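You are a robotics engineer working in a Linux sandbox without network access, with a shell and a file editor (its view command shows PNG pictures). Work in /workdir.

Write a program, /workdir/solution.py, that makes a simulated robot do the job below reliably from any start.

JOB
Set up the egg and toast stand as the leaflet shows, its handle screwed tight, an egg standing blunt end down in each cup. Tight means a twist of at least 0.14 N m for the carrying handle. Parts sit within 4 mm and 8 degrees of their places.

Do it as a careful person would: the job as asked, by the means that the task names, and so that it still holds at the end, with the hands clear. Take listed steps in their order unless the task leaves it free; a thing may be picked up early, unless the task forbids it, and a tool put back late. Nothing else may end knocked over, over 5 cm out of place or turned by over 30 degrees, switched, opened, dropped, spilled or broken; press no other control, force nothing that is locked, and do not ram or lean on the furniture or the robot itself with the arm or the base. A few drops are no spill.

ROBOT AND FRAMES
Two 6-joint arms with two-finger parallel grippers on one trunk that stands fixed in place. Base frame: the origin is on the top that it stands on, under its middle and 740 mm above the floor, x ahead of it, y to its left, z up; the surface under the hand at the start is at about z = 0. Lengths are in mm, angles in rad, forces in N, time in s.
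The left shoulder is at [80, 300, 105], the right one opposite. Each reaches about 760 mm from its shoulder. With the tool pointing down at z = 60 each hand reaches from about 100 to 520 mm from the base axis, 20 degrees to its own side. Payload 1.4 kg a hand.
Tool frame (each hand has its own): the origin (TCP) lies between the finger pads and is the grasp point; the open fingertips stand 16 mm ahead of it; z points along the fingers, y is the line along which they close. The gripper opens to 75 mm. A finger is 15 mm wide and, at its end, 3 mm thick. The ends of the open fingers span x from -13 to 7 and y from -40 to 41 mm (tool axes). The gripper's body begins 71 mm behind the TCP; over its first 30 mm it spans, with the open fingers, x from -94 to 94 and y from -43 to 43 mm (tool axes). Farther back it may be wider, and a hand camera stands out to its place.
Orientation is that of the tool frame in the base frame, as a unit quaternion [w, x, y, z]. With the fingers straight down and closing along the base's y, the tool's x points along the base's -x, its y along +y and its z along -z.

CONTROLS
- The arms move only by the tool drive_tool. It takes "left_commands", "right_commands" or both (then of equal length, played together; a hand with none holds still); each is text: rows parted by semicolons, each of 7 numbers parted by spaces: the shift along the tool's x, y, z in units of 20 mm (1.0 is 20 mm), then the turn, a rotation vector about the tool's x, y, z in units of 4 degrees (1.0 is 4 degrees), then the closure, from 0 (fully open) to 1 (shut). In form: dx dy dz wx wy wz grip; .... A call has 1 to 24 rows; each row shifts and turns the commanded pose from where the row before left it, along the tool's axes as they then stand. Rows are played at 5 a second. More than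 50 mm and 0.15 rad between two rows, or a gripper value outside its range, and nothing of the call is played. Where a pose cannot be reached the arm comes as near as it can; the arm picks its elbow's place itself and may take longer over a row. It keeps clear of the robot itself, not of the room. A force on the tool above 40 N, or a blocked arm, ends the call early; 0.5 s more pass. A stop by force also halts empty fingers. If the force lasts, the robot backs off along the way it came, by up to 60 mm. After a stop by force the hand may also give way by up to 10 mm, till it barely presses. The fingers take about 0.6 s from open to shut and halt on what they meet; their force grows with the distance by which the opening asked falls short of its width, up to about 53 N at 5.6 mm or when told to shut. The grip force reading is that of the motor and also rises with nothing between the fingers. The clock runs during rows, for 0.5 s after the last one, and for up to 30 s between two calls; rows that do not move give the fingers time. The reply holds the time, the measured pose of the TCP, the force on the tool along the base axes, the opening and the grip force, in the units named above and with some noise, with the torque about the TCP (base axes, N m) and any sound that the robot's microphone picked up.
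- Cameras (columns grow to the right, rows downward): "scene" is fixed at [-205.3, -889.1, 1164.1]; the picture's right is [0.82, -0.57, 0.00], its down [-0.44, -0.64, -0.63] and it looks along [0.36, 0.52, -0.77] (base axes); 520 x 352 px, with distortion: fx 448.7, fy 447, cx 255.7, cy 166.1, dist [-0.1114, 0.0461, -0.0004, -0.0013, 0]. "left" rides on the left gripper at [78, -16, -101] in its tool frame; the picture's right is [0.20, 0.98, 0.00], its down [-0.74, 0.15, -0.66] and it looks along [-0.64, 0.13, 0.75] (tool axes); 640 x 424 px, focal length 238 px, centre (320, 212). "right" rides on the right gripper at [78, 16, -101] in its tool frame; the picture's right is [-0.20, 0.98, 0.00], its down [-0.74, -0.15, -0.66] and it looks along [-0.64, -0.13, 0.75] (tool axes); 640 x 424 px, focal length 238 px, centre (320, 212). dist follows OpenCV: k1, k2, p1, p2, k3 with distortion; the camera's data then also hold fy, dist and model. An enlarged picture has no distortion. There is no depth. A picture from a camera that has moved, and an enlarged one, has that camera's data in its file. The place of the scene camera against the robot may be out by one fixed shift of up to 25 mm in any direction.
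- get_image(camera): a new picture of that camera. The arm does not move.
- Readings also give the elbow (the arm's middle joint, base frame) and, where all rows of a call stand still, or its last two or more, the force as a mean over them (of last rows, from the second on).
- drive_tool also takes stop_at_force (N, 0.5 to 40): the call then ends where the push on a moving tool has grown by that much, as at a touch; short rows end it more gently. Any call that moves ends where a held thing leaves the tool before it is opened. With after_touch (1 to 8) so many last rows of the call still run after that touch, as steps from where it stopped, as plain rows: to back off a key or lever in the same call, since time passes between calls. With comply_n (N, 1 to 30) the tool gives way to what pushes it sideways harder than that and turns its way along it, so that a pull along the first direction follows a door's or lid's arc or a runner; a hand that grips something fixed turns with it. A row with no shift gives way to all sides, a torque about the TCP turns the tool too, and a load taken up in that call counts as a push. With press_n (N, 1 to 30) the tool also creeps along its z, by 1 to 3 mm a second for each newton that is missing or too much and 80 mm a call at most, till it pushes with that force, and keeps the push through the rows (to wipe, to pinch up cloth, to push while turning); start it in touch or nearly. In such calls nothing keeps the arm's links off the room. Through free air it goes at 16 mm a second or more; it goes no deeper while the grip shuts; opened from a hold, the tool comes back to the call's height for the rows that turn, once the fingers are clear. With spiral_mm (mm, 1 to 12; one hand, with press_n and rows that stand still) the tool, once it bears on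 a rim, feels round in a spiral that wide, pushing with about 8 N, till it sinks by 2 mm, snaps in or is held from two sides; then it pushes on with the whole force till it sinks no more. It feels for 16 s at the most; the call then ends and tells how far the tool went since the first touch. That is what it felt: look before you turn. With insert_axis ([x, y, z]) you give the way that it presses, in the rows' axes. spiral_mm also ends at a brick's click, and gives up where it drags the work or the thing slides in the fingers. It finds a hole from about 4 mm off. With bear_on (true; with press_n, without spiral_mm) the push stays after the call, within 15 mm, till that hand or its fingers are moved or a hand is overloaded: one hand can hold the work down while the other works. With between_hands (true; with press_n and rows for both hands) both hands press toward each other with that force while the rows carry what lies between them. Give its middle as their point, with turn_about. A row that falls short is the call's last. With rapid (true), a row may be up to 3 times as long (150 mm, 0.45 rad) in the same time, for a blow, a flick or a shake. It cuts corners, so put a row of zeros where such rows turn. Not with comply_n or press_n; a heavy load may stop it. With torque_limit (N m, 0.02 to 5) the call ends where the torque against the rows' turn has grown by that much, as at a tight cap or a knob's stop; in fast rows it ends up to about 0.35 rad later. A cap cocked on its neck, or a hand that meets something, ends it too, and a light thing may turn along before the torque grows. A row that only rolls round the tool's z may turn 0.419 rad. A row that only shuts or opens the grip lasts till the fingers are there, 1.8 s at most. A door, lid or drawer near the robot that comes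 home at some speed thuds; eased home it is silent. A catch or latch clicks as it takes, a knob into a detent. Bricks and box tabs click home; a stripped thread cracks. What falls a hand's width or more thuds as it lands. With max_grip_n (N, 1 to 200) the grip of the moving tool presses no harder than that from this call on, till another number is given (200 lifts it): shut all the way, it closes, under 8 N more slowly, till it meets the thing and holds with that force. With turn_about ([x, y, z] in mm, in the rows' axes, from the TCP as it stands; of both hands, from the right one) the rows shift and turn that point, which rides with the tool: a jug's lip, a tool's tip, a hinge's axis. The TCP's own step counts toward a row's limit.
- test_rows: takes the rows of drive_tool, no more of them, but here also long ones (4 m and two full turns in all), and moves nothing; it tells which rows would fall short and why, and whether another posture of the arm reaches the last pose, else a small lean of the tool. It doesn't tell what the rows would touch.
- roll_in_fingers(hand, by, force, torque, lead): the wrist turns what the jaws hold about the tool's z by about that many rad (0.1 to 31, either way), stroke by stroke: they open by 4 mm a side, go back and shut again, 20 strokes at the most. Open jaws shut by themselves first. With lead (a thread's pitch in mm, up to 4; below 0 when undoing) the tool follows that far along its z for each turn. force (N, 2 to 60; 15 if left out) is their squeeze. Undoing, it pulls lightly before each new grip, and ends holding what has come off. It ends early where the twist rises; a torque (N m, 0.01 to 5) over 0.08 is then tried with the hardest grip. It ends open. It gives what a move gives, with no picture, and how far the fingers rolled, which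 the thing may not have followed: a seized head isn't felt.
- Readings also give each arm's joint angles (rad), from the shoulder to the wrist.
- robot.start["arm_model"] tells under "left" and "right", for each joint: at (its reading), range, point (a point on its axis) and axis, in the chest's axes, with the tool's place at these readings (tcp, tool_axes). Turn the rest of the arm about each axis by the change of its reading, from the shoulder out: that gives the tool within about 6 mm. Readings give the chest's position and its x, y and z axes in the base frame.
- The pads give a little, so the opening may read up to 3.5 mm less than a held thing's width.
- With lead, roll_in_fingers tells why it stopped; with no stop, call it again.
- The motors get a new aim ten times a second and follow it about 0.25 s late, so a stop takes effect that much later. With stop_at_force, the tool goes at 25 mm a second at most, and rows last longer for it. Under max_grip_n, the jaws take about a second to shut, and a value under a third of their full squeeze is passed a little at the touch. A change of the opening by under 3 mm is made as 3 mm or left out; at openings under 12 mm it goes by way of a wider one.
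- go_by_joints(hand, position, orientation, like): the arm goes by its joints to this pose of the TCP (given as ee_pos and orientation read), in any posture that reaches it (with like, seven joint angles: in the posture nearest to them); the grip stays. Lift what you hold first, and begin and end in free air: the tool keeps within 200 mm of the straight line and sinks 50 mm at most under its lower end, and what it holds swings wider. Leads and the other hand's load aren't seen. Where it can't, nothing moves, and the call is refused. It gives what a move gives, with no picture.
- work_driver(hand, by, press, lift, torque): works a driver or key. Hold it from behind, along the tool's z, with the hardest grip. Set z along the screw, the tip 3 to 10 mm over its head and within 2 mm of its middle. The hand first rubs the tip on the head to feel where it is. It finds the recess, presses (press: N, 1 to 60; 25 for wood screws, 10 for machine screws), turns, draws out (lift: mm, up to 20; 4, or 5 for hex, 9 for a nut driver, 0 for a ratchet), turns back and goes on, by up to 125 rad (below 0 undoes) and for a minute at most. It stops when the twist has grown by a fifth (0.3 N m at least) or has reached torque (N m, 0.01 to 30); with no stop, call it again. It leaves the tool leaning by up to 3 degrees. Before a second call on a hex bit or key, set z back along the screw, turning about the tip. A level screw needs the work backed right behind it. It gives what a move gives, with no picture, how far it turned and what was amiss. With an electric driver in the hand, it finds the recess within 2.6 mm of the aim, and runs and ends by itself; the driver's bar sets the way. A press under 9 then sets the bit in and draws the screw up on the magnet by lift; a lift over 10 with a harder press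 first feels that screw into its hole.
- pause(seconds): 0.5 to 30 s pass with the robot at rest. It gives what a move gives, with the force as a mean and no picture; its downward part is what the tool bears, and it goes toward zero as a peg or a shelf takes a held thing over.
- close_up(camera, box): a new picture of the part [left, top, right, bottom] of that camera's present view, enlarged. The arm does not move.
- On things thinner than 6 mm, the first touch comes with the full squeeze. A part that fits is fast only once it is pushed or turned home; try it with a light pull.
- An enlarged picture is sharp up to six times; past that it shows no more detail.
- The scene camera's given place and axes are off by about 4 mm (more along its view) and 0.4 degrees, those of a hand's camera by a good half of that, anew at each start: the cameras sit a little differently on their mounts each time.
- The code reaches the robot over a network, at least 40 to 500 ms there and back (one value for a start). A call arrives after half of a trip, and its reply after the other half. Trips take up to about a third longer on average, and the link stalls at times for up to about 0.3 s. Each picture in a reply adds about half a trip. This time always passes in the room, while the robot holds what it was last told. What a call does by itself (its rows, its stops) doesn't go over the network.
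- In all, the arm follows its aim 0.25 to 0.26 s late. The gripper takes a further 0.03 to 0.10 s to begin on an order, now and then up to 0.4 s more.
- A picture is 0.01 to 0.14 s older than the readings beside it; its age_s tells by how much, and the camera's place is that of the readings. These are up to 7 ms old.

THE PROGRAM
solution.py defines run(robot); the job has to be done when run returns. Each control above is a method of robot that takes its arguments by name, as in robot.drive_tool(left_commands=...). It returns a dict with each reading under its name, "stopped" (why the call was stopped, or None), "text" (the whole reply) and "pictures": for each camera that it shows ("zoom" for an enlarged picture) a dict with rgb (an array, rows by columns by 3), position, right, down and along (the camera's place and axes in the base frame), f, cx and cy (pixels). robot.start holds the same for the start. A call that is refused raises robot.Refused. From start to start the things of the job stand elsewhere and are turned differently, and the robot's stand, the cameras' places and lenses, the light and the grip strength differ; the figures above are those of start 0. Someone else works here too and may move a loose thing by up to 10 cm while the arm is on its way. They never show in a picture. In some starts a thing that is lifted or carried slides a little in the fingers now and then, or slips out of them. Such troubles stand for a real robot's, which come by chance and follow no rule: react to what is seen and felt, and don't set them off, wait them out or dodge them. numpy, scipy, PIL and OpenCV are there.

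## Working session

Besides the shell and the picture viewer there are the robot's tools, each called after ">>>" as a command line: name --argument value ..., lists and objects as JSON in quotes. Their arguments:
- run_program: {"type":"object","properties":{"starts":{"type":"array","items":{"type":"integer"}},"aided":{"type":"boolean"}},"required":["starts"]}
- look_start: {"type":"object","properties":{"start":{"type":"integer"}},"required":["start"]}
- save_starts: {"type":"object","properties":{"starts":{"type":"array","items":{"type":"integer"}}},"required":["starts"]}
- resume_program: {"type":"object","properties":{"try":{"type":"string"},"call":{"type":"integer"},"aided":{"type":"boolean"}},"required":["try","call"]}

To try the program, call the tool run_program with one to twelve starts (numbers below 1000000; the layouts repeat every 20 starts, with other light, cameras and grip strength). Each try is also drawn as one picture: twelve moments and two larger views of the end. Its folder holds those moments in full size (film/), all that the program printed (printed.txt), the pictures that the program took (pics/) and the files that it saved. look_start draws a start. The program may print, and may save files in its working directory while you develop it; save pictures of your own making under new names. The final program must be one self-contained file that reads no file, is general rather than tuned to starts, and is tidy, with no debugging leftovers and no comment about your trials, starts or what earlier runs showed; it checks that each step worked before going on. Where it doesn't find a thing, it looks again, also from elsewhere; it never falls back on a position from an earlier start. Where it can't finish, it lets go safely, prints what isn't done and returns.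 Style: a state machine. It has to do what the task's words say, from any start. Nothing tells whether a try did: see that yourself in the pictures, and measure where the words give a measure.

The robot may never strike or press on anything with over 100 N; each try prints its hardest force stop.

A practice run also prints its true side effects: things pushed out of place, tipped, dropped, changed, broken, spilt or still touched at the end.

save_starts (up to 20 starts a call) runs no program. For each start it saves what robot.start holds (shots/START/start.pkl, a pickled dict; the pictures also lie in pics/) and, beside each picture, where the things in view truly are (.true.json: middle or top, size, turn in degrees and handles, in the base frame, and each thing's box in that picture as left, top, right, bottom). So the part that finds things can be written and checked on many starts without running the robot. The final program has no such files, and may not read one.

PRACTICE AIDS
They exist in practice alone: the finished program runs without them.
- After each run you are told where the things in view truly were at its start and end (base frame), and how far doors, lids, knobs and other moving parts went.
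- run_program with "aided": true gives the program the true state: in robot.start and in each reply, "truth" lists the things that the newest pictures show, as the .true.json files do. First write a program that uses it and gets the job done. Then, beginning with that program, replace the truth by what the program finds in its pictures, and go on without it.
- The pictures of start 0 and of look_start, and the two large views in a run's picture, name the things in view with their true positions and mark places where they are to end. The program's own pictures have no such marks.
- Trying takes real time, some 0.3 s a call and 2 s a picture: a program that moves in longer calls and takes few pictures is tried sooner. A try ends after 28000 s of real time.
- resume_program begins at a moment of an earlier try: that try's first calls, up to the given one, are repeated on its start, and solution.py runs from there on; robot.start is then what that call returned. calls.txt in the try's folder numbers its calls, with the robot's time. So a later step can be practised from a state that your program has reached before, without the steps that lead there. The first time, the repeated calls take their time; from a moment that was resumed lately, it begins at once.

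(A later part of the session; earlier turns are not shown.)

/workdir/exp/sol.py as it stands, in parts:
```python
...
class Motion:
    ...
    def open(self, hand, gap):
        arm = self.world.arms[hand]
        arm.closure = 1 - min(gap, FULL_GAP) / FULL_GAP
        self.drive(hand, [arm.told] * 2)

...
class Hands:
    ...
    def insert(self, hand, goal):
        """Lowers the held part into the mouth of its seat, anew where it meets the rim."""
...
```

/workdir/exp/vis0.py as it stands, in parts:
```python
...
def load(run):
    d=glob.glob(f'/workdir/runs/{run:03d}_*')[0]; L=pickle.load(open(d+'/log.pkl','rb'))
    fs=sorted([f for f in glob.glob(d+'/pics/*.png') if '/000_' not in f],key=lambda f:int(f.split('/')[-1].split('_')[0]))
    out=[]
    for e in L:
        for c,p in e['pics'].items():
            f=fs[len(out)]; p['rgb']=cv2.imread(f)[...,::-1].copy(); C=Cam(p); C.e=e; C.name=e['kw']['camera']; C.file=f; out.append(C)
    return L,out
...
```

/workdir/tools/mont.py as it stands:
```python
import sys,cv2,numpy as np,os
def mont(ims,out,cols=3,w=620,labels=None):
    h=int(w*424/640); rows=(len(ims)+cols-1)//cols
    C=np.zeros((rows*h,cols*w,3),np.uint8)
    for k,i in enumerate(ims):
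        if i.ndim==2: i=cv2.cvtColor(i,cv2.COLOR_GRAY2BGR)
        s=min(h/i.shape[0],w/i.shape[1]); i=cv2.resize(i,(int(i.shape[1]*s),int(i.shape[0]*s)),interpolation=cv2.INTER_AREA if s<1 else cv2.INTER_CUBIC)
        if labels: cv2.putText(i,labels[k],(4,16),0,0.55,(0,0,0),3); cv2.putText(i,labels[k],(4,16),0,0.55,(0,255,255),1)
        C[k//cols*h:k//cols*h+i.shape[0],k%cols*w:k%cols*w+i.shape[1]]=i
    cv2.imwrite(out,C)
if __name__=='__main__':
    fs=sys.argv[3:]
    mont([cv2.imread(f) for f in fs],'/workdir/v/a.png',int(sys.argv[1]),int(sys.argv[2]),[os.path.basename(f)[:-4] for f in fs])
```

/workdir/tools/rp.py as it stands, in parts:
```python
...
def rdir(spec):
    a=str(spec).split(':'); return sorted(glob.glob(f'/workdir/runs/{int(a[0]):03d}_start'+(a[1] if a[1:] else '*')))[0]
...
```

```bash
cd /workdir; python3 tools/sum.py 22 | sed 's/the commanded pose is now the measured one//' | head -c 11000
```

```text
022_start38
 | 20 handle R15 .hTssssssss (0.38,0.56) 0.1,-0.5,0° | 125 hoop Rw32* W.....h...hT | 164 hoop R8 W.....hT  0.3,-0.8,0° | 198 hoop Rw48 W.....hT  0.9,-0.6,5° | 233 hoop L48 W...hT  0.4,-1.0,0° | 265 hoop L32 .....h.hT  1.6,-0.3,5° | 297 salt R0 ...hT  1.1,-0.9,0° | 323 cup R8 .....h.hTW.....h.hT  0.4,-0.3,1° | 375 cup R0 .....hT  0.9,-0.2,2° | 404 cup R8 .hT  1.0,-0.6,2° | 423 cup R0 ...hT  0.7,0.2,2° | 450 egg R0 ...hT  1.0,0.1,1° | 478 egg R8 .hT  0.2,-0.1,0° | 499 egg R8 .....h..hT  0.5,0.3,2° | 533 egg R8 .hT  0.1,1.0,1° | 555 spoon R15 .hTW...hT  1.1,0.2,2° | 594 spoon R15 .hT  1.1,-2.1,2° | 617 spoon R20 ...hTW.....hT  1.3,0.1,2° | 660 spoon R35 ...hT  1.1,-0.4,2°
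  703 989s FINAL xxxxxxxxxxxxxxxxxx worst 2.1 -0.0 5 4
  703 989s real 1370 s, cpu 111 s
022_start40
 | 16 handle R25 ..hTW...h.....h..hT..hTssssssss (0.36,0.49) 0.1,-0.4,0° | 171 hoop Rw36* W.hT | 199 hoop R8 W..hT  0.6,-0.5,1° | 230 hoop Rw52 W.hT  1.0,-0.6,5° | 255 hoop L16* W.....h....hT | 309 hoop R32 W...hT  0.6,-0.8,0° | 347 hoop Rw52 ....h..hTW.....h.....hT  0.8,-0.6,5° | 408 salt R40 .....h.....h..hT  0.3,-1.1,0° | 453 cup R8 ..hT  1.9,-1.2,2° | 473 cup R8 ..hT  0.8,-0.8,2° | 497 cup R8 ....hT  1.0,-0.9,2° | 523 cup R24 
  534 782s SETBACK the base is not where it was
  ..h....hTW.hT  0.8,-0.8,1° | 572 egg R8 .....hT  1.3,0.2,3° | 602 egg R8 ...h.hT  1.9,-0.3,3° | 627 egg R0 ....hT  0.8,0.4,1° | 652 egg R8 ...h...hT  0.5,1.2,3° | 683 spoon R15 ...hT  1.5,2.4,2° | 707 spoon R15 ....hT  1.7,-0.2,3° | 735 spoon R30 ...hT  0.4,1.2,2° | 760 spoon R40 
  772 1105s SETBACK the base is not where it was
  .
  783 1116s SETBACK the base is not where it was
  ..hTW.....h.....h.hT | 835 spoon R10 ...h...h...h.hT  1.3,-0.7,2°
  894 1259s FINAL xxxxxxxxxxxxxxxxx- worst 1.7 1.4 5 3
    0.5,-2.0,2°
  910 1302s FINAL xxxxxxxxxxxxxxxxxx worst 1.8 0.3 5 4
  910 1302s real 1752 s, cpu 139 s
022_start43
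 | 15 handle R10 .....hTssssssss (0.77,0.54) 0.1,-0.8,0° | 132 hoop R20* W.h...hT | 171 hoop R8 W....hT  0.5,-0.8,0° | 210 hoop Rw44 W.h.hT  0.5,-0.7,0° | 240 hoop R32 W...h.hT  0.4,-0.9,0° | 279 hoop R48 W....h...hT  0.9,-0.7,5° | 323 salt R40 ...h.h..hT  0.6,-0.8,0° | 357 cup R8 
  364 509s   ! drive_tool ['stopped in row 6 (right hand): the held thing left the tool; ']
  365 510s SETBACK the right arm was stopped: stopped in row 6 (right hand): the held thing left the tool; 
  366 513s LOST cup [74.8 -521.5 36.2]
  377 538s FALLEN cup [75.7 -515.6 22.6] 0.69 141.95 [0.45 0.87 0.00] #227
   | 377 cup R8 ...h..hT  0.2,-0.5,1° | 406 cup R0 ..h....h.hT  0.5,-0.3,2° | 440 cup R0 .hTW.hT  0.5,-0.4,1° | 472 cup R24 ...h.....h.hT  1.1,0.9,1° | 514 egg R0 ..hT  0.6,-0.2,1° | 538 egg R0 ...hT  1.3,-0.3,1° | 563 egg R0 ..hT  1.1,-0.5,1° | 585 egg R16 .....hT  1.1,0.5,3° | 613 spoon R0 ..hT  1.0,-1.1,2° | 635 spoon R15 ...hT  1.5,-0.4,1° | 663 spoon R10 .hT  1.4,0.5,2° | 685 spoon R20 .hT  1.1,-0.5,2°
  722 971s FINAL xxxx-xxxxxxxxxxxxx worst 3.1 1.1 5 3
    0.3,0.3,1°
  740 1016s FINAL xxxxxxxxxxxxxxx-xx worst 3.1 1.4 6 4
    2.5,-0.4,3°
  758 1062s FINAL xxxxxxxxxxxxxxx-xx worst 3.2 0.8 6 4
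  758 1062s real 1425 s, cpu 123 s
022_start45
 | 24 handle R25 ..hTssssssss (0.44,0.63) 0.0,-0.6,0° | 129 hoop Rw36 W.....h.hT  0.5,-0.8,0° | 167 hoop Lw48 W..h.....hT..hT  0.5,-0.7,0° | 219 hoop R48 W.....h.....h.....h..hT  0.6,-0.8,0° | 290 hoop Lw44 W...hT  1.0,-0.7,5° | 319 salt R40 .h..hT  0.9,-1.0,0° | 345 cup R8 .hT  1.7,-0.8,2° | 364 cup R8 ...h...hT  1.0,-0.1,2° | 393 cup R0 .....h.....hT  0.7,-0.8,2° | 435 cup R0 ...hT  0.5,-0.1,2° | 460 egg R8 .hT  1.0,-0.1,1° | 480 egg R8 .hT  1.4,0.5,2° | 498 egg R0 .hT  0.7,0.1,1° | 518 egg R8 ..hT  0.7,0.8,3° | 541 spoon R15 .....hT  1.1,1.2,2° | 572 spoon R15 .....h.hT  1.3,-0.5,3° | 608 spoon R20 ....hT  0.7,-1.6,1° | 638 spoon L35 ..h.h..hT  0.4,-3.8,3°
  683 933s FINAL xxxxxxxxxxxxxxxxxx worst 3.0 0.9 6 2
  683 933s real 1275 s, cpu 96 s
022_start62
 | 16 handle R10 ...hTsssssss (0.54,0.92) 0.2,-0.2,0° | 124 hoop R8 W...hT  0.6,-0.8,0° | 163 hoop Rw48 W....h.hT  0.5,-0.7,0° | 205 hoop L32 W..hT  0.3,-0.3,1° | 237 hoop L32 ..hT  0.9,-0.6,0° | 265 salt R10 ...h.....hT  0.5,-1.3,0° | 301 cup R8 
  304 557s SETBACK the cup or a part near it is not where it was
  314 583s FALLEN cup [255.9 -412.2 25.0] 1.77 178.70 [0.93 0.83 0.93] #189
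   | 314 cup R8 .....hT  0.5,-0.7,2° | 342 cup R8 .h.....h..hT  0.4,-0.9,0° | 381 cup R0 ...hTW..hT  1.0,-0.4,1° | 424 cup R0 ...hT  0.7,-0.7,2° | 452 egg R0 .hT  0.7,0.1,0° | 473 egg R0 ....h...hT  1.0,-0.3,1° | 508 egg R0 .hT  1.6,0.7,2° | 529 egg R0 ..hT  0.9,0.1,0° | 551 spoon R5 ...h..hT  0.2,0.7,2° | 582 spoon R15 .....h.....hTW.hT  1.0,-0.3,2° | 638 spoon R20 ..hT  1.2,0.4,1° | 665 spoon R35 
  679 1162s SETBACK the base is not where it was
  687 1172s SETBACK the base is not where it was
  ...h..h..hT | 719 spoon R10 ..hT  1.3,-0.1,2°
  754 1277s FINAL x-xxxxxxxxxxxxxxxx worst 4.7 0.9 2 1
    4.7,0.2,2° | 754 hoop R0 W..hT  0.1,-0.5,0°
  792 1352s FINAL xxxxxxxxxxxxxxxxxx worst 1.9 0.8 3 1
  792 1352s real 1737 s, cpu 132 s
022_start66
 | 16 handle R35 .hTssssssss (0.56,0.73) 0.1,-0.2,0° | 123 hoop Lw52 W.....hT  0.2,-0.7,0° | 155 hoop Rw52 W...hT  0.4,-0.7,2° | 187 hoop L24 W.....h.hT  0.9,-0.2,2° | 228 hoop L32 W....hT  0.7,-0.6,2° | 269 salt R0 ..h...hT  0.6,-1.0,0° | 299 cup R8 ...hTW...hT  0.2,-0.2,1° | 336 cup R8 ...h....hT  0.2,0.3,2° | 369 cup R8 
  376 632s   ! drive_tool ['stopped in row 6 (right hand): the held thing left the tool; ']
  377 632s SETBACK the right arm was stopped: stopped in row 6 (right hand): the held thing left the tool; 
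  378 636s LOST cup [275.1 -429.2 34.2]
  388 658s FALLEN cup [274.0 -429.6 26.2] 1.58 165.37 [0.88 0.91 0.92] #251
   | 388 cup R8 ...hT  1.6,-1.2,3° | 412 cup R24 ...h....h.hW..hT  1.0,-0.2,1° | 459 egg R8 ...h...hT  0.2,0.2,1° | 490 egg R8 .....h..hT  1.5,0.3,2° | 521 egg R0 ....hT  1.0,-0.5,1° | 548 egg R0 .hT  0.5,-0.1,2° | 570 spoon R15 ..hT  1.7,0.2,2° | 591 spoon L15 ...
  606 989s SETBACK something is in the way of the spoon
  ....hT  1.1,0.0,2° | 629 spoon R35 .....hT  1.0,0.0,2° | 660 spoon R50 .....hT  0.4,-2.0,1°
  697 1135s FINAL xxxxxxxxxxxxxxxxxx worst 2.0 0.4 5 1
  697 1135s real 1491 s, cpu 109 s
```

```bash
cd /workdir && grep -nE "SEATED|FINAL|refit spoon|refit hoop" runs/022_start43/log.txt | awk -F: '$2+0>=708' | cut -c1-150 | grep -E "hoop|spoon|FINAL" | head -60; echo; grep -B4 -A6 "base is not" runs/022_start40/log.txt runs/022_start62/log.txt -h | cut -c1-130 | grep -v "==" | head -60
```

```text
782:710 941s refit spoon base [-0.18 -0.88 -0.70] [-21.8 16.6 47.8] [0.64 0.79] [74, 66] sd [0.17 0.11 0.16] #434
783:710 941s SEATED spoon True [-0.71 -0.89 -0.45] 1.54 2.16
796:722 971s refit hoop base [-0.11 -0.23 0.84] [3.2 -7.9 -6.1] [0.95 0.61 0.38 0.60] [43, 44, 42, 58] sd [0.34 0.21 0.15] #443
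797:722 971s SEATED hoop True [0.29 -0.60 0.09] 5.37 0.27
798:722 971s refit hoop base [-0.15 -0.41 0.61] [1.77 -0.99 -0.96] [0.80 0.63 0.28 0.57] [70, 57, 46, 44] sd [0.30 0.18 0.14] #444
799:722 971s SEATED hoop True [-0.29 0.21 -0.12] 0.07 0.06
800:722 971s refit hoop base [-0.34 -0.02 0.70] [9.6 5.4 -10.8] [0.70 0.82 0.32 0.82] [44, 44, 34, 51] sd [0.25 0.22 0.18] #445
801:722 971s SEATED hoop True [0.35 0.48 -0.04] 0.51 0.38
802:722 971s refit hoop base [0.19 -1.21 1.76] [-8.8 9.6 8.3] [0.54 0.76 0.41 0.55] [54, 29, 46, 47] sd [0.36 0.20 0.22] #446
821:722 971s refit spoon base [-0.40 0.00 -0.04] [-6.3 -19.6 19.9] [0.70 0.58 0.21 0.63] [76, 72, 33, 75] sd [0.17 0.13 0.13] #456
822:722 971s SEATED spoon True [-1.18 -1.24 -0.47] 1.49 2.65
823:722 971s refit spoon base [1.15 -1.23 -0.80] [-9.4 -11.2 9.6] [0.35 0.43 0.69 0.97] [89, 42, 61, 35] sd [0.17 0.15 0.15] #457
824:722 971s SEATED spoon True [0.86 -2.21 -1.87] 2.12 0.88
825:722 971s refit spoon base [0.28 -0.96 1.51] [-29.9 -10.4 -16.3] [0.81 0.38 0.48 0.88] [78, 60, 73, 74] sd [0.15 0.14 0.13] #458
826:722 971s SEATED spoon True [-0.36 -1.81 1.07] 2.98 1.25
827:722 971s refit spoon base [-0.14 -0.74 -2.19] [-10.4 3.4 -12.6] [0.55 0.70 0.56 0.73] [31, 70, 48, 70] sd [0.18 0.22 0.14] #459
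828:722 971s SEATED spoon True [-1.44 -1.31 -1.66] 2.36 0.57
829:722 971s FINAL xxxx-xxxxxxxxxxxxx
839:729 989s refit hoop base [0.26 -0.23 0.31] [9.6 0.4 8.2] [0.76 0.88 0.66] [46, 40, 44] sd [0.58 0.46 0.54] #467
841:729 989s SEATED hoop True [0.26 -0.23 0.31] 0.55 0.47
853:740 1016s refit hoop base [0.11 -0.07 -0.19] [-3.2 -1.3 0.2] [0.96 0.70 0.29 0.60] [47, 44, 42, 60] sd [0.31 0.18 0.13] #476
854:740 1016s SEATED hoop True [0.19 -0.55 -0.11] 5.18 0.26
855:740 1016s refit hoop base [-0.18 0.13 -0.14] [1.2 4.9 -1.2] [0.89 0.69 0.42 0.57] [70, 55, 48, 47] sd [0.25 0.16 0.13] #477
856:740 1016s SEATED hoop True [-0.11 0.08 -0.26] 0.23 0.13
857:740 1016s refit hoop base [-0.22 -0.42 -0.08] [-7.2 5.4 2.7] [0.86 0.81 0.32 0.77] [44, 43, 34, 53] sd [0.26 0.22 0.19] #478
858:740 1016s SEATED hoop True [0.58 0.90 -0.12] 0.56 0.23
859:740 1016s refit hoop base [-0.25 0.69 -0.52] [0.3 -5.8 12.0] [0.56 0.84 0.48 0.49] [61, 31, 48, 45] sd [0.31 0.16 0.18] #479
860:740 1016s SEATED hoop True [0.01 0.46 -0.21] 0.65 1.16
879:740 1016s refit spoon base [-0.14 0.01 -0.02] [-2.5 5.0 15.2] [0.68 0.60 0.28 0.65] [75, 72, 32, 75] sd [0.15 0.13 0.12] #489
880:740 1016s SEATED spoon True [-1.32 -1.24 -0.50] 1.63 3.52
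881:740 1016s refit spoon base [0.70 -0.32 -0.06] [-2.5 -8.7 4.6] [0.36 0.38 0.63 1.00] [77, 45, 60, 35] sd [0.19 0.17 0.16] #490
882:740 1016s refit spoon base [0.22 -0.33 0.34] [-6.6 -2.2 -1.5] [0.83 0.35 0.54 0.89] [77, 60, 71, 74] sd [0.14 0.15 0.14] #491
883:740 1016s SEATED spoon True [-0.13 -2.12 1.43] 3.35 1.17
884:740 1016s refit spoon base [0.32 -1.19 0.32] [-15.1 -3.7 1.0] [0.56 0.65 0.42 0.80] [32, 68, 50, 69] sd [0.18 0.22 0.15] #492
885:740 1016s SEATED spoon True [-1.11 -2.49 -1.30] 3.09 0.63
886:740 1016s FINAL xxxxxxxxxxxxxxx-xx
895:747 1035s refit spoon base [-2.01 -1.54 -0.41] [-43.9 19.5 -27.3] [0.76 0.63 0.94] [49, 79, 35] sd [0.21 0.52 0.14] #499
897:747 1035s SEATED spoon True [-2.01 -1.54 -0.41] 2.75 1.56
909:758 1062s refit hoop base [0.11 0.13 -0.11] [0.81 -0.21 1.35] [0.83 0.66 0.38 0.60] [46, 44, 42, 60] sd [0.32 0.18 0.14] #508
910:758 1062s SEATED hoop True [0.07 -0.69 -0.21] 5.22 0.18
911:758 1062s refit hoop base [0.08 0.17 -0.20] [1.39 -1.29 0.38] [0.86 0.75 0.38 0.56] [70, 55, 48, 48] sd [0.23 0.16 0.14] #509
912:758 1062s SEATED hoop True [-0.19 -0.09 -0.46] 0.22 0.11
913:758 1062s refit hoop base [-0.21 -0.40 -0.30] [-7.6 2.0 3.1] [0.82 0.89 0.35 0.77] [45, 44, 34, 53] sd [0.27 0.17 0.18] #510
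914:758 1062s SEATED hoop True [0.79 1.30 -0.42] 0.79 0.04
915:758 1062s refit hoop base [-0.11 -0.09 1.01] [-12.2 -2.5 -5.4] [0.70 0.71 0.53 0.41] [60, 28, 49, 46] sd [0.40 0.17 0.18] #511
916:758 1062s SEATED hoop True [-0.10 0.36 0.79] 0.48 0.85
935:758 1062s refit spoon base [0.00 0.02 -0.02] [-0.1 3.6 10.3] [0.67 0.61 0.33 0.71] [76, 71, 30, 75] sd [0.14 0.13 0.12] #521
936:758 1062s SEATED spoon True [-1.32 -1.23 -0.52] 1.67 4.11
937:758 1062s refit spoon base [0.60 -1.32 -1.35] [-0.9 8.9 19.7] [0.25 0.43 0.59 0.97] [77, 47, 63, 35] sd [0.22 0.16 0.15] #522
938:758 1062s refit spoon base [-0.03 0.47 -1.94] [14.1 0.6 1.1] [0.69 0.37 0.71 0.89] [80, 59, 80, 74] sd [0.13 0.15 0.13] #523
939:758 1062s SEATED spoon True [-0.18 -1.76 -0.54] 2.54 1.23
940:758 1062s refit spoon base [0.06 -0.37 0.14] [-4.2 -1.0 6.3] [0.55 0.68 0.50 0.80] [33, 68, 52, 69] sd [0.17 0.20 0.15] #524
941:758 1062s SEATED spoon True [-1.04 -2.85 -1.15] 3.31 1.00
942:758 1062s FINAL xxxxxxxxxxxxxxx-xx

530 775s gripped cup 44.60 [-0.18 -0.65 0.21]
532 777s refit cup right [-0.10 -0.48 -0.41] [-0.2 9.9 0.3] [0.77] [87] sd [0.21 0.25 0.19] #294
534 782s sight base right [-1.38 -1.29 -0.87] [-0.5 -3.1 2.4] 0.65 89 #295
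534 782s SETBACK the base is not where it was
537 787s sight base scene [0.01 0.04 -0.01] [-0.03 0.02 0.01] 0.87 91 #296
537 787s sight rack scene [0.09 0.02 -0.10] [-0.16 0.02 0.05] 0.94 88 #297
537 787s sight tray scene [0.23 0.27 0.02] [-0.03 -0.01 -0.29] 0.99 173 #298
538 787s sight base right [-0.96 -1.18 -1.06] [-1.37 1.65 1.82] 0.91 120 #299
--
767 1098s gripped spoon 4.00 [-0.73 1.25 0.58]
769 1100s refit spoon right [5.4 0.1 -0.4] [7.8 -92.9 -7.6] [0.82] [68] sd [0.76 0.14 0.82] #428
772 1105s sight base scene [-0.10 -0.10 -0.07] [-0.05 0.08 -0.03] 0.57 56 #429
772 1105s SETBACK the base is not where it was
775 1111s sight base scene [0.01 0.02 -0.00] [-0.02 -0.00 0.00] 0.96 55 #430
775 1111s sight rack scene [0.10 0.02 -0.11] [-0.17 0.01 0.07] 0.97 92 #431
775 1111s sight tray scene [0.29 0.26 0.02] [-0.05 0.01 -0.10] 0.99 175 #432
776 1111s sight base right [-0.61 0.72 -0.13] [0.35 0.04 -1.89] 1.00 27 #433
--
780 1114s sight base scene [-0.07 -0.08 -0.14] [-0.17 0.10 -0.01] 0.77 56 #435
780 1114s refit spoon right [-0.21 0.09 -0.08] [1.7 2.1 -15.7] [0.92 0.92] [59, 60] sd [0.16 0.06 0.18] #436
781 1116s   lined [0.4 -0.1 18.6] [1.52 -2.68 -0.96]
783 1116s sight base scene [-0.04 -0.08 -0.04] [-0.04 0.06 -0.02] 0.38 40 #437
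783 1116s SETBACK the base is not where it was
786 1122s sight base scene [0.01 0.02 -0.00] [-0.01 -0.00 0.01] 0.96 54 #438
786 1122s sight rack scene [0.10 0.02 -0.10] [-0.16 0.00 0.04] 0.96 93 #439
786 1122s sight tray scene [0.26 0.25 0.03] [-0.04 0.01 -0.07] 0.98 175 #440
787 1122s sight base right [-0.21 0.82 -0.27] [0.83 -0.72 -1.26] 1.00 22 #441
--
674 1154s gripped spoon 3.90 [-4.6 0.2 -1.9]
676 1156s refit spoon right [1.81 0.36 -0.52] [14.9 10.3 6.3] [0.92] [62] sd [0.73 0.15 0.80] #416
679 1162s sight base scene [-0.03 0.02 0.02] [-0.02 0.14 0.07] 0.54 48 #417
679 1162s SETBACK the base is not where it was
682 1168s sight base scene [-0.00 -0.04 0.02] [0.05 -0.00 -0.01] 0.94 48 #418
682 1168s sight tray scene [0.53 0.54 0.12] [-0.17 -0.06 0.53] 0.99 157 #419
683 1168s sight base right [0.05 0.43 -0.98] [0.12 -2.10 -1.60] 1.00 19 #420
684 1168s refit spoon right [-2.32 -0.31 2.60] [1.3 -34.7 -4.8] [0.76] [62] sd [1.07 0.23 1.25] #421
687 1172s sight base scene [-0.01 -0.01 0.03] [0.03 0.03 -0.00] 0.49 49 #422
687 1172s SETBACK the base is not where it was
690 1179s sight base scene [-0.01 -0.03 0.03] [0.05 -0.01 -0.00] 0.96 48 #423
690 1179s sight tray scene [0.49 0.51 0.12] [-0.16 -0.05 0.41] 0.99 157 #424
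691 1179s sight base right [-0.10 -0.39 -0.51] [-0.14 -0.56 0.45] 0.96 25 #425
```

```bash
cd /workdir && cat src/7_eyes.py
```

```text
# ---------------------------------------------------------------- looking

CLEAR_RAY = unit(np.array([0, -0.42, 1]))   # through the middle of what the fingers leave free of a hand's picture
BALL = lathe((-1, 0), (-0.5, 0.87), (0, 1), (0.5, 0.87), (1, 0), count=8)


def square(point, half):
    return point[0] - half, point[0] + half, point[1] - half, point[1] + half


class Eyes:
    """Takes pictures and brings what they show into the world."""

    def __init__(self, robot, world):
        self.robot, self.world, self.calibration = robot, world, world.calibration
        self.first = {camera: self.develop(camera, picture) for camera, picture in robot.start["pictures"].items()}

    def furnish(self, view, postures):
        """Gives a view its true pose and the robot's outline, for the arms' joint angles."""
        view.q, view.arms = postures.get(view.camera), []
        view.pose = self.calibration.camera(view)
        for hand, q in postures.items():
            tool, fingers = self.calibration.tool(hand, q), finger_pieces(self.world.arms[hand].gap)
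            links = [ball[:3] + ball[3] * BALL for ball in np.vstack(arm_bulk(hand, q)[:2])]
            view.arms += [np.vstack(pair) for pair in zip(links, links[1:])]
            if hand == view.camera:
                view.gripper = [apply(inverse(view.pose) @ tool, piece) for piece in fingers + [PALM]]
            else:
                view.arms += [apply(tool, piece) for piece in fingers + GRIPPER_BODY[hand]]
        return view

    def postures(self, **changed):
        return {hand: changed.get(hand, arm.q) for hand, arm in self.world.arms.items()}

    def develop(self, camera, picture):
        view = View(camera, picture)
        if camera in SIDE:
            arm = self.world.arms[camera]
            arm.q = backward(camera, view.reported @ inverse(arm.mount))
        return self.furnish(view, self.postures())

    def imagine(self, camera, **changed):
        """A view without a new picture, to work out what a camera would see."""
        view, postures = copy.copy(self.first[camera]), self.postures(**changed)
        if camera in SIDE:
            view.reported = forward(camera, postures[camera]) @ self.world.arms[camera].mount
        return self.furnish(view, postures)

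    def look(self, camera, around=None):
        """A new picture, enlarged round some points if these are given."""
        if around is not None:
            view = self.imagine(camera)
            uv = np.clip(view.project(around), 0, view.size)
            share = max((np.ptp(uv, axis=0) / view.size).max(), 1 / 6)
            if share < 0.9:
                half = share * view.size / 2
                middle = np.clip((uv.min(0) + uv.max(0)) / 2, half, view.size - half)
                frame = [int(round(value)) for value in (*(middle - half), *(middle + half))]
                return self.develop(camera, self.robot.close_up(camera=camera, box=frame)["pictures"]["zoom"])
        return self.develop(camera, self.robot.get_image(camera=camera)["pictures"][camera])

    def screen(self, view, but=None):
        view.hide([apply(self.world.pose(part), piece) for part in self.world.parts if part is not but
                   for piece in part.kind.shape.pieces])

    def share(self, view, part):
        """How much of a part's outline a view shows."""
        self.screen(view, but=part)
        return Outline(part.kind.shape.above(self.world.sunk(part)), self.world.pose(part), view).share

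    def would_show(self, camera, part):
        return self.share(self.imagine(camera), part) > 0.25

    def sight(self, view, name, close=False, support=0.66):
        """Corrects the calibration by a landmark. Tells whether it is where it should be, or None if out of sight."""
        self.screen(view)
        shape, pose = self.world.shape(name, close), self.world.frame(name)
        outline = Outline(shape, pose, view)
        if len(outline.uv) < 16 or shape is TRAY and outline.share < 0.3:
            return None
        fit = refine(shape, [view], pose, self.calibration.doubt(view, name))
        log("sight", name, view.camera, fit.x[:3], 1000 * fit.x[3:], fit.support, fit.count, fit=(fit, [view]))  # DEV
        if fit.support >= support:
            self.calibration.learn(view, name, fit)
        return fit.support >= support or (None if fit.count < 40 else False)

    def with_edges(self, camera, name, points):
        """Some points, and those of a landmark's edges that a camera sees nearest to them."""
        view, pose = self.imagine(camera), self.world.frame(name)
        self.screen(view)
        outline = Outline(self.world.shape(name, close=True), pose, view)
        nearest = np.argsort(length((outline.uv - view.project(points).mean(0)) / view.size))[:60]
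        return np.vstack([points, apply(pose, outline.points[nearest])])

    def look_at(self, cameras, name, around):
        """Close views of some points on a landmark, each with whether it shows the landmark where it should be."""
        if name not in self.world.landmarks:
            return {self.look(camera, around): None for camera in cameras}
        views = {}
        for camera in cameras:
            view = self.look(camera, self.with_edges(camera, name, around))
            views[view] = self.sight(view, name, close=True, support=0.5 if any(views.values()) else 0.66)
        return views

    def orient(self, view):
        return {name: self.sight(view, name) for name in sorted(self.world.landmarks)}

    def find_landmark(self, view, name, area, yaws):
        """Looks for a landmark all over an area."""
        self.screen(view)
        shape, best = self.world.shape(name), (0.6, None, None)
        for _, pose in scan(shape, view, [standing(0, 0, LEVELS[name], yaw) for yaw in yaws], area, 2.5, 700):
            trial = copy.deepcopy(self.calibration)
            trial.put(name, pose)
            doubt = inverse(inverse(trial.doubt(view, name)) + inverse(spread([5, 5, 30], [0.2, 0.2, 0.04])))
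            fit = refine(shape, [view], pose, doubt)
            score = fit.support * min(1.0, 2.5 * Outline(shape, fit.pose, view).share)
            log("  candidate", name, pose[:2, 3], yaw_of(pose) / DEG, fit.support, score)  # DEV
            best = max(best, (score, pose, fit), key=lambda item: item[0])
        _, pose, fit = best
        if fit:
            self.calibration.put(name, pose)
            self.calibration.learn(view, name, fit)
            self.world.landmarks.add(name)
            log("found", name, view.camera, self.calibration.values(name), fit.support, fit=(fit, [view]))  # DEV
        return bool(fit)

    def follow_landmark(self, view, name):
        """Looks for a landmark round the place from which it has been moved."""
        pose = self.world.frame(name)
        return self.find_landmark(view, name, square(pose[:3, 3], 130), yaw_of(pose) + np.arange(-45, 46, 3) * DEG)

    def face_base(self, view):
        """Turns the base's frame round if the salt pot's hole shows on its other side. Tells if the view settles that."""
        hole = holes_alone([SALT_HOLE], ONTO_WOOD)
        self.screen(view)
        here, opposite = (refine(hole, [view], self.world.frame("base") @ turn(Z, yaw), spread(0.5, 0.002), np.zeros(6))
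                          for yaw in (0, math.pi))
        log("face", here.support, here.count, opposite.support, opposite.count)  # DEV
        if min(here.count, opposite.count) < 24 or abs(here.support - opposite.support) < 0.4:
            return False
        if opposite.support > here.support:
            self.calibration.state[self.calibration.slots["base"][2]] += math.pi
        return True

    def is_like(self, kind, fit, view):
        """Whether a fit has the colour of a kind of part."""
        body = kind.shape.pieces[-1]
        colour = view.colour(apply(fit.pose, (body[::5] + body.mean(0)) / 2))
        return not kind.tones or colour is not None and (np.clip(colour[1:], *kind.tones) == colour[1:]).all()

    def is_new(self, pose, kind, others=()):
        """Whether a pose is apart from the known parts and from other poses."""
        taken = [apply(self.world.pose(part), part.kind.shape.middle) for part in self.world.parts]
        taken += [apply(other, kind.shape.middle) for other in others]
        return all(length(point - apply(pose, kind.shape.middle)) > (28 if kind.tones else 12) for point in taken)

    def find_standing(self, view, kind, area):
        """Fits of upright parts of a kind in an area, other than those already known, the clearest first."""
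        self.screen(view)
        fits = []
        for _, pose in scan(kind.shape, view, [standing(0, 0, TRAY_FLOOR)], area, tile=90, keep=12):
            ray = pose[:3, 3] - view.pose[:3, 3]
            pose[:3, 3] += ray / ray[2] * (self.world.ground(pose[:3, 3]) - TRAY_FLOOR)
            fit = refine(kind.shape, [view], pose, spread([3, 3, 0.7], 0.01), np.zeros(6))
            if (fit.support >= 0.76 and self.is_like(kind, fit, view) and Outline(kind.shape, fit.pose, view).share > 0.55
                    and self.is_new(fit.pose, kind, [other.pose for other in fits])):
                log("found", kind.name, view.camera, fit.pose[:3, 3], fit.support, fit=(fit, [view]))  # DEV
                fits.append(fit)
        return sorted(fits, key=lambda fit: -fit.support)

    def find_fallen(self, views, kind, area):
        """The best fit, borne out by several views, of a part that lies or leans anyhow in an area; or None."""
        shape, rated = kind.shape, [(0.63, None)]
        attitudes = [standing(0, 0, TRAY_RIM, yaw * DEG) @ resting(shape, X, fall)
                     for fall in kind.falls for yaw in range(0, 360, 8 if shape.middle[2] > 40 else 20)]
        for view in views:
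            self.screen(view)
        for view in views:
            for _, pose in scan(shape, view, attitudes, area, tile=100, keep=6):
                ray = unit(apply(inverse(pose), view.pose[:3, 3]) - shape.middle)
                doubt = spread(3, [0.15, 0.15, 0.2 if kind.turns < ROUND else 0.01], shift(shape.middle))
                fit = refine(shape, views, pose, doubt + np.pad(15 ** 2 * np.outer(ray, ray), (0, 3)))
                if fit.support > 0.45:
                    fit = refine(shape, views, fit.pose, doubt / 2)
                    shares = np.array([Outline(shape, fit.pose, other).share for other in views])
                    log("  fallen?", kind.name, apply(fit.pose, shape.middle), tilt_of(fit.pose) / DEG, fit.supports, shares, sum(self.is_like(kind, fit, other) for other in views), self.world.could_rest(kind, fit.pose), fit=(fit, views))  # DEV
                    if ((shares > 0.3).sum() >= 2 and fit.supports[shares > 0.3].min() > 0.42 and self.is_new(fit.pose, kind)
                            and self.world.could_rest(kind, fit.pose) and any(self.is_like(kind, fit, v) for v in views)):
                        rated.append((fit.support * min(1.0, 0.4 + shares.max()), fit))
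        return max(rated, key=lambda item: item[0])[1]

    def refit(self, part, views, *doubts, support=0.55):
        """Corrects a part's pose within the first doubt, or within a later one if that fits clearly better.

        Tells whether the part is there, or None if it is out of sight.
        """
        pose = self.world.pose(part)
        shape = part.kind.shape.above(self.world.sunk(part))
        for view in views:
            if view.q is None or abs(view.q - self.world.arms[view.camera].q).max() < 0.005:
                view.pose = self.calibration.camera(view)
            self.screen(view, but=part)
        fits = [refine(shape, views, pose, doubt) for doubt in doubts]
        fit = fits[np.argmax([fit.support * min(1, fit.count / (0.7 * fits[0].count + 1)) - 0.07 * i for i, fit in enumerate(fits)])]
        log("refit", part.kind.name, part.frame, fit.x[:3], 1000 * fit.x[3:], fit.supports, fit.counts.tolist(), "sd", np.sqrt(np.diag(fit.cov))[:3], fit=(fit, views))  # DEV
        if fit.count < 15:
            return None
        if fit.support >= support:
            part.pose, part.doubt = part.pose @ twist(fit.x), fit.cov
        return fit.support >= support

    def viewpoints(self, hand, target, distance, side, roll=None, count=1):
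        """Joint angles at which a hand's camera sees a target from about this distance and from about this side."""
        ahead = bearing(target - ARM_FOOT[hand])
        azimuths, tilts, rolls, ranges = grid(ahead + np.arange(-90, 91, 15) * DEG, np.arange(5, 86, 10) * DEG,
                                              np.arange(-180, 180, 15) * DEG, [0.8, 1.0, 1.25, 1.55])
        tools = pointing(azimuths, tilts, rolls)
        cameras = tools @ self.world.arms[hand].mount
        rays = cameras[:, :3, :3] @ CLEAR_RAY
        tools[:, :3, 3] = target - distance * ranges[:, None] * rays - cameras[:, :3, 3]
        q = self.calibration.joints(hand, tools)
        cost = length(rays + unit(side)) + 0.8 * abs(np.log(ranges)) + 0.06 * length(q - self.world.arms[hand].q)
        if roll is not None:
            cost += 0.4 * abs(q[:, 5] - roll)
        order = [i for i in np.argsort(cost) if joint_room(q[i]) > 0.02]
        obstacles, found = Obstacles(self.world, hand, other_arm=(0, 70)), []
        for start in range(0, min(len(order), 1200), 40):
            some = q[order[start:start + 40]]
            found.extend(some[obstacles.clearance(some, FULL_GAP) > 28])
            if len(found) >= count:
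                break
        return found[:count]

    def vantages(self, hand, part):
        """Joint angles at which a hand's camera sees a part; first those that add the most to what is known of it."""
        pose, shape, rated = self.world.pose(part), part.kind.shape, []
        for side in ring(1, 0.8, 10):
            for q in self.viewpoints(hand, apply(pose, shape.middle / 2), 230, side, count=2):
                view = self.imagine(hand, **{hand: q})
                self.screen(view, but=part)
                outline = Outline(shape, pose, view)
                if outline.share > 0.3 and view.shows(pose[None, :3, 3])[0] and unit((view.pose - pose)[:3, 3])[2] > 0.35:
                    cov = inverse(inverse(part.doubt) + outline.slope.T @ outline.slope)
                    rated.append((np.trace(cov[:3, :3]) / outline.share, q))
        return [q for _, q in sorted(rated, key=lambda item: item[0])]
```

```bash
cd /workdir && python3 tools/fits.py 22:40 2 640 295 429 437 441 && cp v/a.png v/b.png; grep -nE "hoop" runs/022_start62/log.txt | awk -F: '$2+0>=750' | cut -c1-150 | head -20
```

```text
827:754 1277s refit hoop base [4.0 -2.7 0.5] [-22.5 -46.1 -8.9] [0.76 0.42 0.72 0.82] [49, 26, 53, 66] sd [0.52 0.27 0.12] #466
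828:754 1277s SEATED hoop True [4.0 -2.4 0.2] 2.43 0.46
829:754 1277s refit hoop base [0.19 0.16 0.65] [-4.6 -1.0 4.3] [0.41 0.90 0.60 0.84] [44, 39, 50, 57] sd [0.28 0.25 0.14] #467
830:754 1277s SEATED hoop True [0.06 -0.64 -0.14] 0.33 0.19
831:754 1277s refit hoop base [0.14 -0.83 0.53] [-1.4 -7.7 16.0] [0.71 0.72 0.53 0.70] [63, 47, 43, 70] sd [0.28 0.21 0.11] #468
832:754 1277s SEATED hoop True [0.09 -0.33 -0.18] 0.47 0.89
833:754 1277s refit hoop base [0.05 0.29 0.37] [7.2 0.9 -1.7] [0.46 0.68 0.73 0.78] [46, 50, 55, 73] sd [0.30 0.17 0.11] #469
834:754 1277s SEATED hoop True [-0.62 0.84 -0.18] 0.56 0.08
863:754 1277s SEATED hoop True [4.0 -2.4 0.2] 2.43 0.46
864:754 1277s PLAN hoop right 4.20 0 [-0.0 0.0 90.5] to base [-48.0 0.0] 0 False 5.37
867:756 1287s refit hoop base [-0.55 0.09 0.04] [-5.9 -0.5 2.9] [0.67] [39] sd [1.47 0.84 0.66] #484
869:758 1289s refit hoop base [-0.04 0.24 0.11] [1.91 -0.45 1.70] [0.67] [42] sd [1.04 0.58 0.65] #486
870:760 1292s gripped hoop 3.90 [0.11 -0.34 -1.42]
872:762 1294s refit hoop right [4.0 -1.6 -0.6] [-13.8 -45.1 8.0] [0.54] [37] sd [0.77 0.49 1.47] #487
874:764 1296s refit hoop right [-2.99 0.71 -1.96] [9.9 36.5 18.5] [0.70] [27] sd [0.45 0.49 1.75] #489
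878:767 1306s refit hoop right [0.76 0.95 2.05] [9.4 0.9 -20.5] [0.88 0.89] [25, 100] sd [0.10 0.10 0.16] #492
883:772 1312s refit hoop right [-0.18 -0.01 -0.67] [0.4 6.5 -0.6] [1.00 0.92] [18, 75] sd [0.40 0.28 0.20] #495
889:777 1318s refit hoop right [-0.59 0.18 0.19] [4.3 10.2 -0.0] [0.72 0.89] [18, 56] sd [0.70 0.42 0.22] #498
895:782 1323s refit hoop base [-0.11 0.30 0.38] [-1.3 -0.6 -3.5] [0.91 0.78 0.86] [68, 27, 65] sd [0.34 0.23 0.07] #502
896:782 1323s SEATED hoop True [0.11 0.10 -0.51] 0.40 0.24
```

View /workdir/v/b.png

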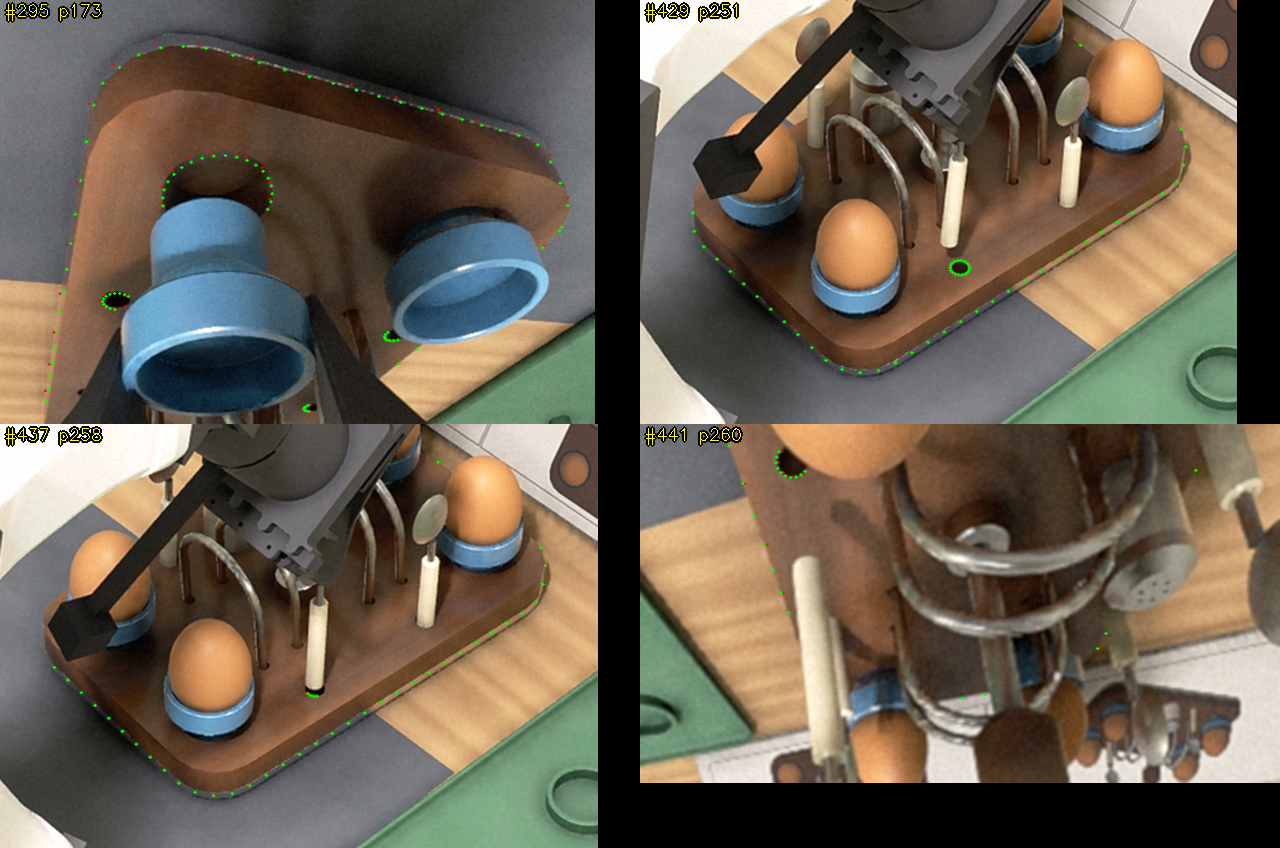

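```bash
cd /workdir && cat > /tmp/d.py <<'E'
import sys; sys.path.insert(0,'/workdir/tools')
from rp import *
for spec,c in (("22:43",364),("22:66",376),("21:27",402),("21:27",423),("22:66",345)):
    start,calls=pickle.load(open(rdir(spec)+'/calls.pkl','rb')); print(spec)
    for i in range(c-4,c+1):
        n,k,r=calls[i]
        if 'right_finger_gap' in r: print('  ',i+1,n,r['time'],k.get('max_grip_n'),len(k.get('right_commands','').split(';')),r['right_ee_pos'],r['right_finger_gap'],r['right_grasp_force'],r['right_force'],(r['stopped'] or '')[:30])
E
python3 /tmp/d.py | cut -c1-170; cat src/3_vision.py | sed -n 60,200p
```

```text
22:43
   361 drive_tool 505.7 None 5 [74.2, -515.0, 43.8] 61.0 0.1 [-0.1, 0.0, 1.3] 
   363 drive_tool 507.4 20 4 [74.8, -515.2, 43.4] 44.8 9.7 [0.0, -1.2, 0.3] 
   364 drive_tool 509.2 None 6 [75.4, -515.6, 72.2] 33.0 0.1 [-0.3, -0.2, -1.7] stopped in row 6 (right hand):
   365 go_by_joints 510.0 None 1 [76.1, -516.5, 74.7] 21.0 0.0 [-0.3, 3.4, -2.1] 
22:66
   374 drive_tool 627.8 None 1 [275.6, -423.5, 44.4] 60.7 0.0 [-3.0, 2.2, -1.0] 
   375 drive_tool 629.4 20 4 [276.0, -423.8, 44.8] 44.7 10.6 [0.5, 1.3, 0.1] 
   376 drive_tool 631.5 None 6 [277.2, -424.2, 75.5] 35.8 0.1 [-1.2, 1.6, -2.2] stopped in row 6 (right hand):
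   377 go_by_joints 632.5 None 1 [277.5, -423.3, 75.3] 22.6 0.1 [-1.5, 1.2, -0.1] 
21:27
   399 drive_tool 654.6 20 4 [237.3, -648.7, 51.1] 44.3 18.6 [1.5, -1.8, 0.1] 
   400 drive_tool 656.4 None 5 [238.3, -647.8, 80.1] 44.3 17.9 [-0.1, 1.1, -2.2] 
   402 drive_tool 659.6 None 17 [277.6, -576.7, 174.6] 24.8 0.0 [0.2, -0.3, -0.1] stopped in row 7 (right hand):
   403 go_by_joints 660.6 None 1 [275.0, -575.6, 175.2] 3.2 0.1 [-1.4, 1.5, -3.2] 
21:27
   420 drive_tool 705.0 None 1 [303.1, -594.0, 39.3] 60.1 0.0 [-0.6, -1.0, -0.6] 
   421 drive_tool 706.2 None 2 [302.1, -593.6, 37.4] 60.1 0.1 [1.3, -1.4, 0.6] 
   422 drive_tool 707.8 20 4 [301.9, -593.8, 37.5] 44.3 18.4 [-0.4, 0.1, -0.1] 
   423 drive_tool 710.5 None 5 [300.8, -592.2, 63.7] 24.8 0.0 [0.3, -0.2, 0.2] stopped in row 5 (right hand):
   424 go_by_joints 711.3 None 1 [300.6, -591.5, 63.9] 2.9 0.1 [0.1, -0.6, 0.7] stopped (right hand): the held
22:66
   342 drive_tool 582.7 20 4 [250.2, -487.5, 45.1] 44.1 8.8 [-0.4, -0.3, 1.6] 
   343 drive_tool 584.7 None 6 [250.0, -487.1, 70.9] 43.8 17.2 [-0.3, 0.7, -2.2] 
   345 drive_tool 588.8 None 13 [399.5, -298.8, 160.1] 43.7 16.3 [-4.7, -1.1, -3.3] 
   346 drive_tool 592.0 None 12 [366.2, -42.5, 86.2] 43.7 17.0 [4.8, 3.9, 1.6] 

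    def pixels(self, seen):
        """The pixels of points in the camera's own frame."""
        xy = np.clip(seen[..., :2] / np.maximum(seen[..., 2:], 1.0), -8, 8)
        if self.distortion is not None:
            k1, k2, p1, p2, k3 = self.distortion
            x, y = xy[..., 0], xy[..., 1]
            r = np.minimum(x * x + y * y, 1.2)
            gain = 1 + r * (k1 + r * (k2 + r * k3))
            xy = np.stack([x * gain + 2 * p1 * x * y + p2 * (r + 2 * x * x),
                           y * gain + 2 * p2 * x * y + p1 * (r + 2 * y * y)], -1)
        return xy * self.focal + self.centre

    def project(self, points):
        return self.pixels(apply(inverse(self.pose), points))

    def hide(self, pieces):
        """Notes what the arms and some more convex pieces hide; the camera's own gripper hides all that it covers."""
        self.screen = np.full(self.rgb.shape[:2], np.inf, np.float32)
        to_camera = inverse(self.pose)
        pieces = [apply(to_camera, piece) for piece in pieces + self.arms]
        layers = [(length(piece).min(), piece) for piece in pieces] + [(0.0, piece) for piece in self.gripper]
        for depth, piece in sorted(layers, key=lambda layer: -layer[0]):
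            seen = piece[piece[:, 2] > 8]
            if len(seen) > 2:
                outline = cv2.convexHull(np.round(self.pixels(seen)).astype(np.int32))
                fringe = 3 + int(self.focal[0] * (1.5 / depth if depth else 0.025))
                cv2.fillConvexPoly(self.screen, outline, depth)
                cv2.polylines(self.screen, [outline], True, depth, min(fringe, 60))

    def shows(self, points):
        seen = apply(inverse(self.pose), points)
        uv = np.round(self.pixels(seen)).astype(int)
        inside = (uv >= 4).all(-1) & (uv < self.size - 4).all(-1) & (seen[..., 2] > 20)
        uv = np.clip(uv, 0, self.size - 1)
        return inside & (length(seen) < self.screen[uv[..., 1], uv[..., 0]])

    def edge_maps(self, radius):
        if radius not in self.maps:
            self.maps[radius] = widened(self.edge_maps(0), radius) if radius else edge_maps(self.tones)
        return self.maps[radius]

    def colour(self, points):
        """The median tones at those of the points that the picture shows, or None."""
        points = points[self.shows(points)]
        return np.median(sample(self.tones, self.project(points)[None])[0], 0) if len(points) else None


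class Outline:
    """The visible edges of a shape at a pose in a view, and how they move with a twist of that pose."""

    def __init__(self, shape, pose, view):
        M = inverse(view.pose) @ pose
        points, directions = shape.edges(inverse(M)[:3, 3])
        bare = points[:, 2] >= shape.lowest
        shown = bare & view.shows(apply(pose, points))
        self.view, self.share = view, shown.sum() / max(bare.sum(), 1)
        self.contrasts = shape.contrasts[(np.flatnonzero(shown) >= len(shape.lines[0])).astype(int)]
        self.points = points = points[shown]
        self.uv = view.pixels(apply(M, points))
        run = unit(view.pixels(apply(M, points + 0.05 * directions[shown])) - self.uv)
        self.normals = np.stack([-run[:, 1], run[:, 0]], 1)
        steps = np.repeat([0.01, 1e-4], 3)
        moved = view.pixels(apply(M @ twist(np.diag(steps)), points))
        self.flow = np.moveaxis((moved - self.uv) / steps[:, None, None], 0, -1)
        self.slope = np.einsum("nij,ni->nj", self.flow, self.normals)

    def scores(self, twists, radius):
        """How well the picture's edges, widened by a radius, agree with the outline after each twist."""
        every = slice(None, None, 1 + len(self.uv) // 120)
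        flow, slants = self.flow[every].astype(np.float32), slant_of(self.normals[every])
        u, v = (np.clip(twists.astype(np.float32) @ flow[:, k].T + (self.uv[every, k] + 0.5).astype(np.float32),
                        0, self.view.size[k] - 1).astype(np.int32) for k in (0, 1))
        return self.view.edge_maps(radius)[slants, v, u].mean(1)

    def crossings(self, reach):
        """For each point the offsets along its normal at which the picture has edges, and how clear these are."""
        steps = np.arange(-reach - 2, reach + 2.1, 0.5)
        line = self.uv[:, None] + steps[:, None] * self.normals[:, None]
        side = (self.normals[:, ::-1] * [1, -1])[:, None]
        left, middle, right = (sample(self.view.tones, line + k * side) for k in (-1, 0, 1))
        change = 2 * ndimage.gaussian_filter1d((left + middle + right) / 3, 1.4, axis=1, order=1, mode="nearest")
        aslant = length(ndimage.gaussian_filter1d(right - left, 2.0, axis=1, mode="nearest")) / 2
        expected = (self.contrasts @ change.transpose(0, 2, 1)).max(1, initial=0)
        strength = np.where(self.contrasts[:, :1].any(-1), expected, length(change))
        light = strength * np.exp(GAMMA * (ndimage.gaussian_filter1d(middle[..., 0], 1.4, axis=1, mode="nearest") - 5))
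        a, b, c = light[:, 2:-4], light[:, 3:-3], light[:, 4:-2]
        offsets = steps[3:-3] + 0.25 * np.clip((a - c) / np.minimum(a - 2 * b + c, -1e-9), -1, 1)
        strength = strength[:, 3:-3]
        peak = (b > a) & (b >= c) & (strength > 1.5 * aslant[:, 3:-3])
        relative = strength / np.maximum(strength.max(1, keepdims=True), 1e-6)
        return offsets, peak * relative * strength ** 2 / (strength ** 2 + 0.015 ** 2)


class Fit:
    """A pose found in pictures: its twist from the guess, its covariance, and the share of edges that bear it out."""

    def __init__(self, shape, guess, x, prior, information, supports, counts):
        self.shape, self.pose, self.x = shape, guess @ twist(x), x
        self.cov, self.information = np.linalg.inv(information), information - prior
        self.supports, self.counts = np.array(supports), np.array(counts)
        self.count = int(self.counts.sum())
        self.support = float(self.supports @ self.counts / max(self.count, 1))


def search(shape, views, guess, cov, tries=6000):
    """The twist of a guess, within its covariance, at which the shape's outline roughly meets the pictures' edges."""
    outlines = [o for o in (Outline(shape, guess, view) for view in views) if len(o.uv) >= 12]
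    if not outlines:
        return np.zeros(6)
    root = np.linalg.cholesky(cov)
    blurs = [math.sqrt(((o.slope @ root) ** 2).sum(1).mean()) for o in outlines]
    stiffness = sum((o.slope @ root).T @ (o.slope @ root) / len(o.uv) for o in outlines) / len(outlines)
    weights = np.array([o.share for o in outlines]) / sum(o.share for o in outlines)
    draws = RANDOM.normal(size=(tries, 6)) * RANDOM.uniform(0.3, 1.5, (tries, 1))
    draws[0] = 0
    for level in (1.0, 0.6, 0.35, 0.2, 0.1):
        radii = [int(np.clip(round(level * min(blur / 3, 8)), 1, 8)) for blur in blurs]
        score = sum(w * o.scores(draws @ root.T, r) for w, o, r in zip(weights, outlines, radii))
        best = draws[np.argsort(0.004 * (draws ** 2).sum(1) - score)[:60]]
        step = np.linalg.cholesky(np.linalg.inv(4 * np.eye(6) + stiffness / (0.5 * max(radii)) ** 2))
        draws = np.vstack([best, np.repeat(best, 30, 0) + RANDOM.normal(size=(1800, 6)) @ step.T])
    return root @ best[0]


def refine(shape, views, guess, cov, x=None):
    """Fits a shape to the edges in the views, starting from a twist x of a guess with the given covariance."""
    x = search(shape, views, guess, cov) if x is None else x
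    prior = information = np.linalg.inv(cov)
    supports, counts = [0.0] * len(views), [0] * len(views)
    for slack in (3.0, 1.8, 1.1, 0.7):
        outlines = [Outline(shape, guess @ twist(x), view) for view in views]
        found = [(i, o, *o.crossings(math.ceil(2 * slack))) for i, o in enumerate(outlines) if len(o.uv) >= 8]
        step = np.zeros(6)
        for _ in range(4):
            information, pull = prior.copy(), -prior @ x
            for i, outline, offsets, clarity in found:
                misses = offsets - (outline.slope @ step)[:, None]
                weights = clarity / (1 + (misses / slack) ** 2) ** 2
                pick = np.arange(len(misses)), weights.argmax(1)
                weight = weights[pick] * min(1.0, 80 / len(misses)) / (0.8 * slack) ** 2
```

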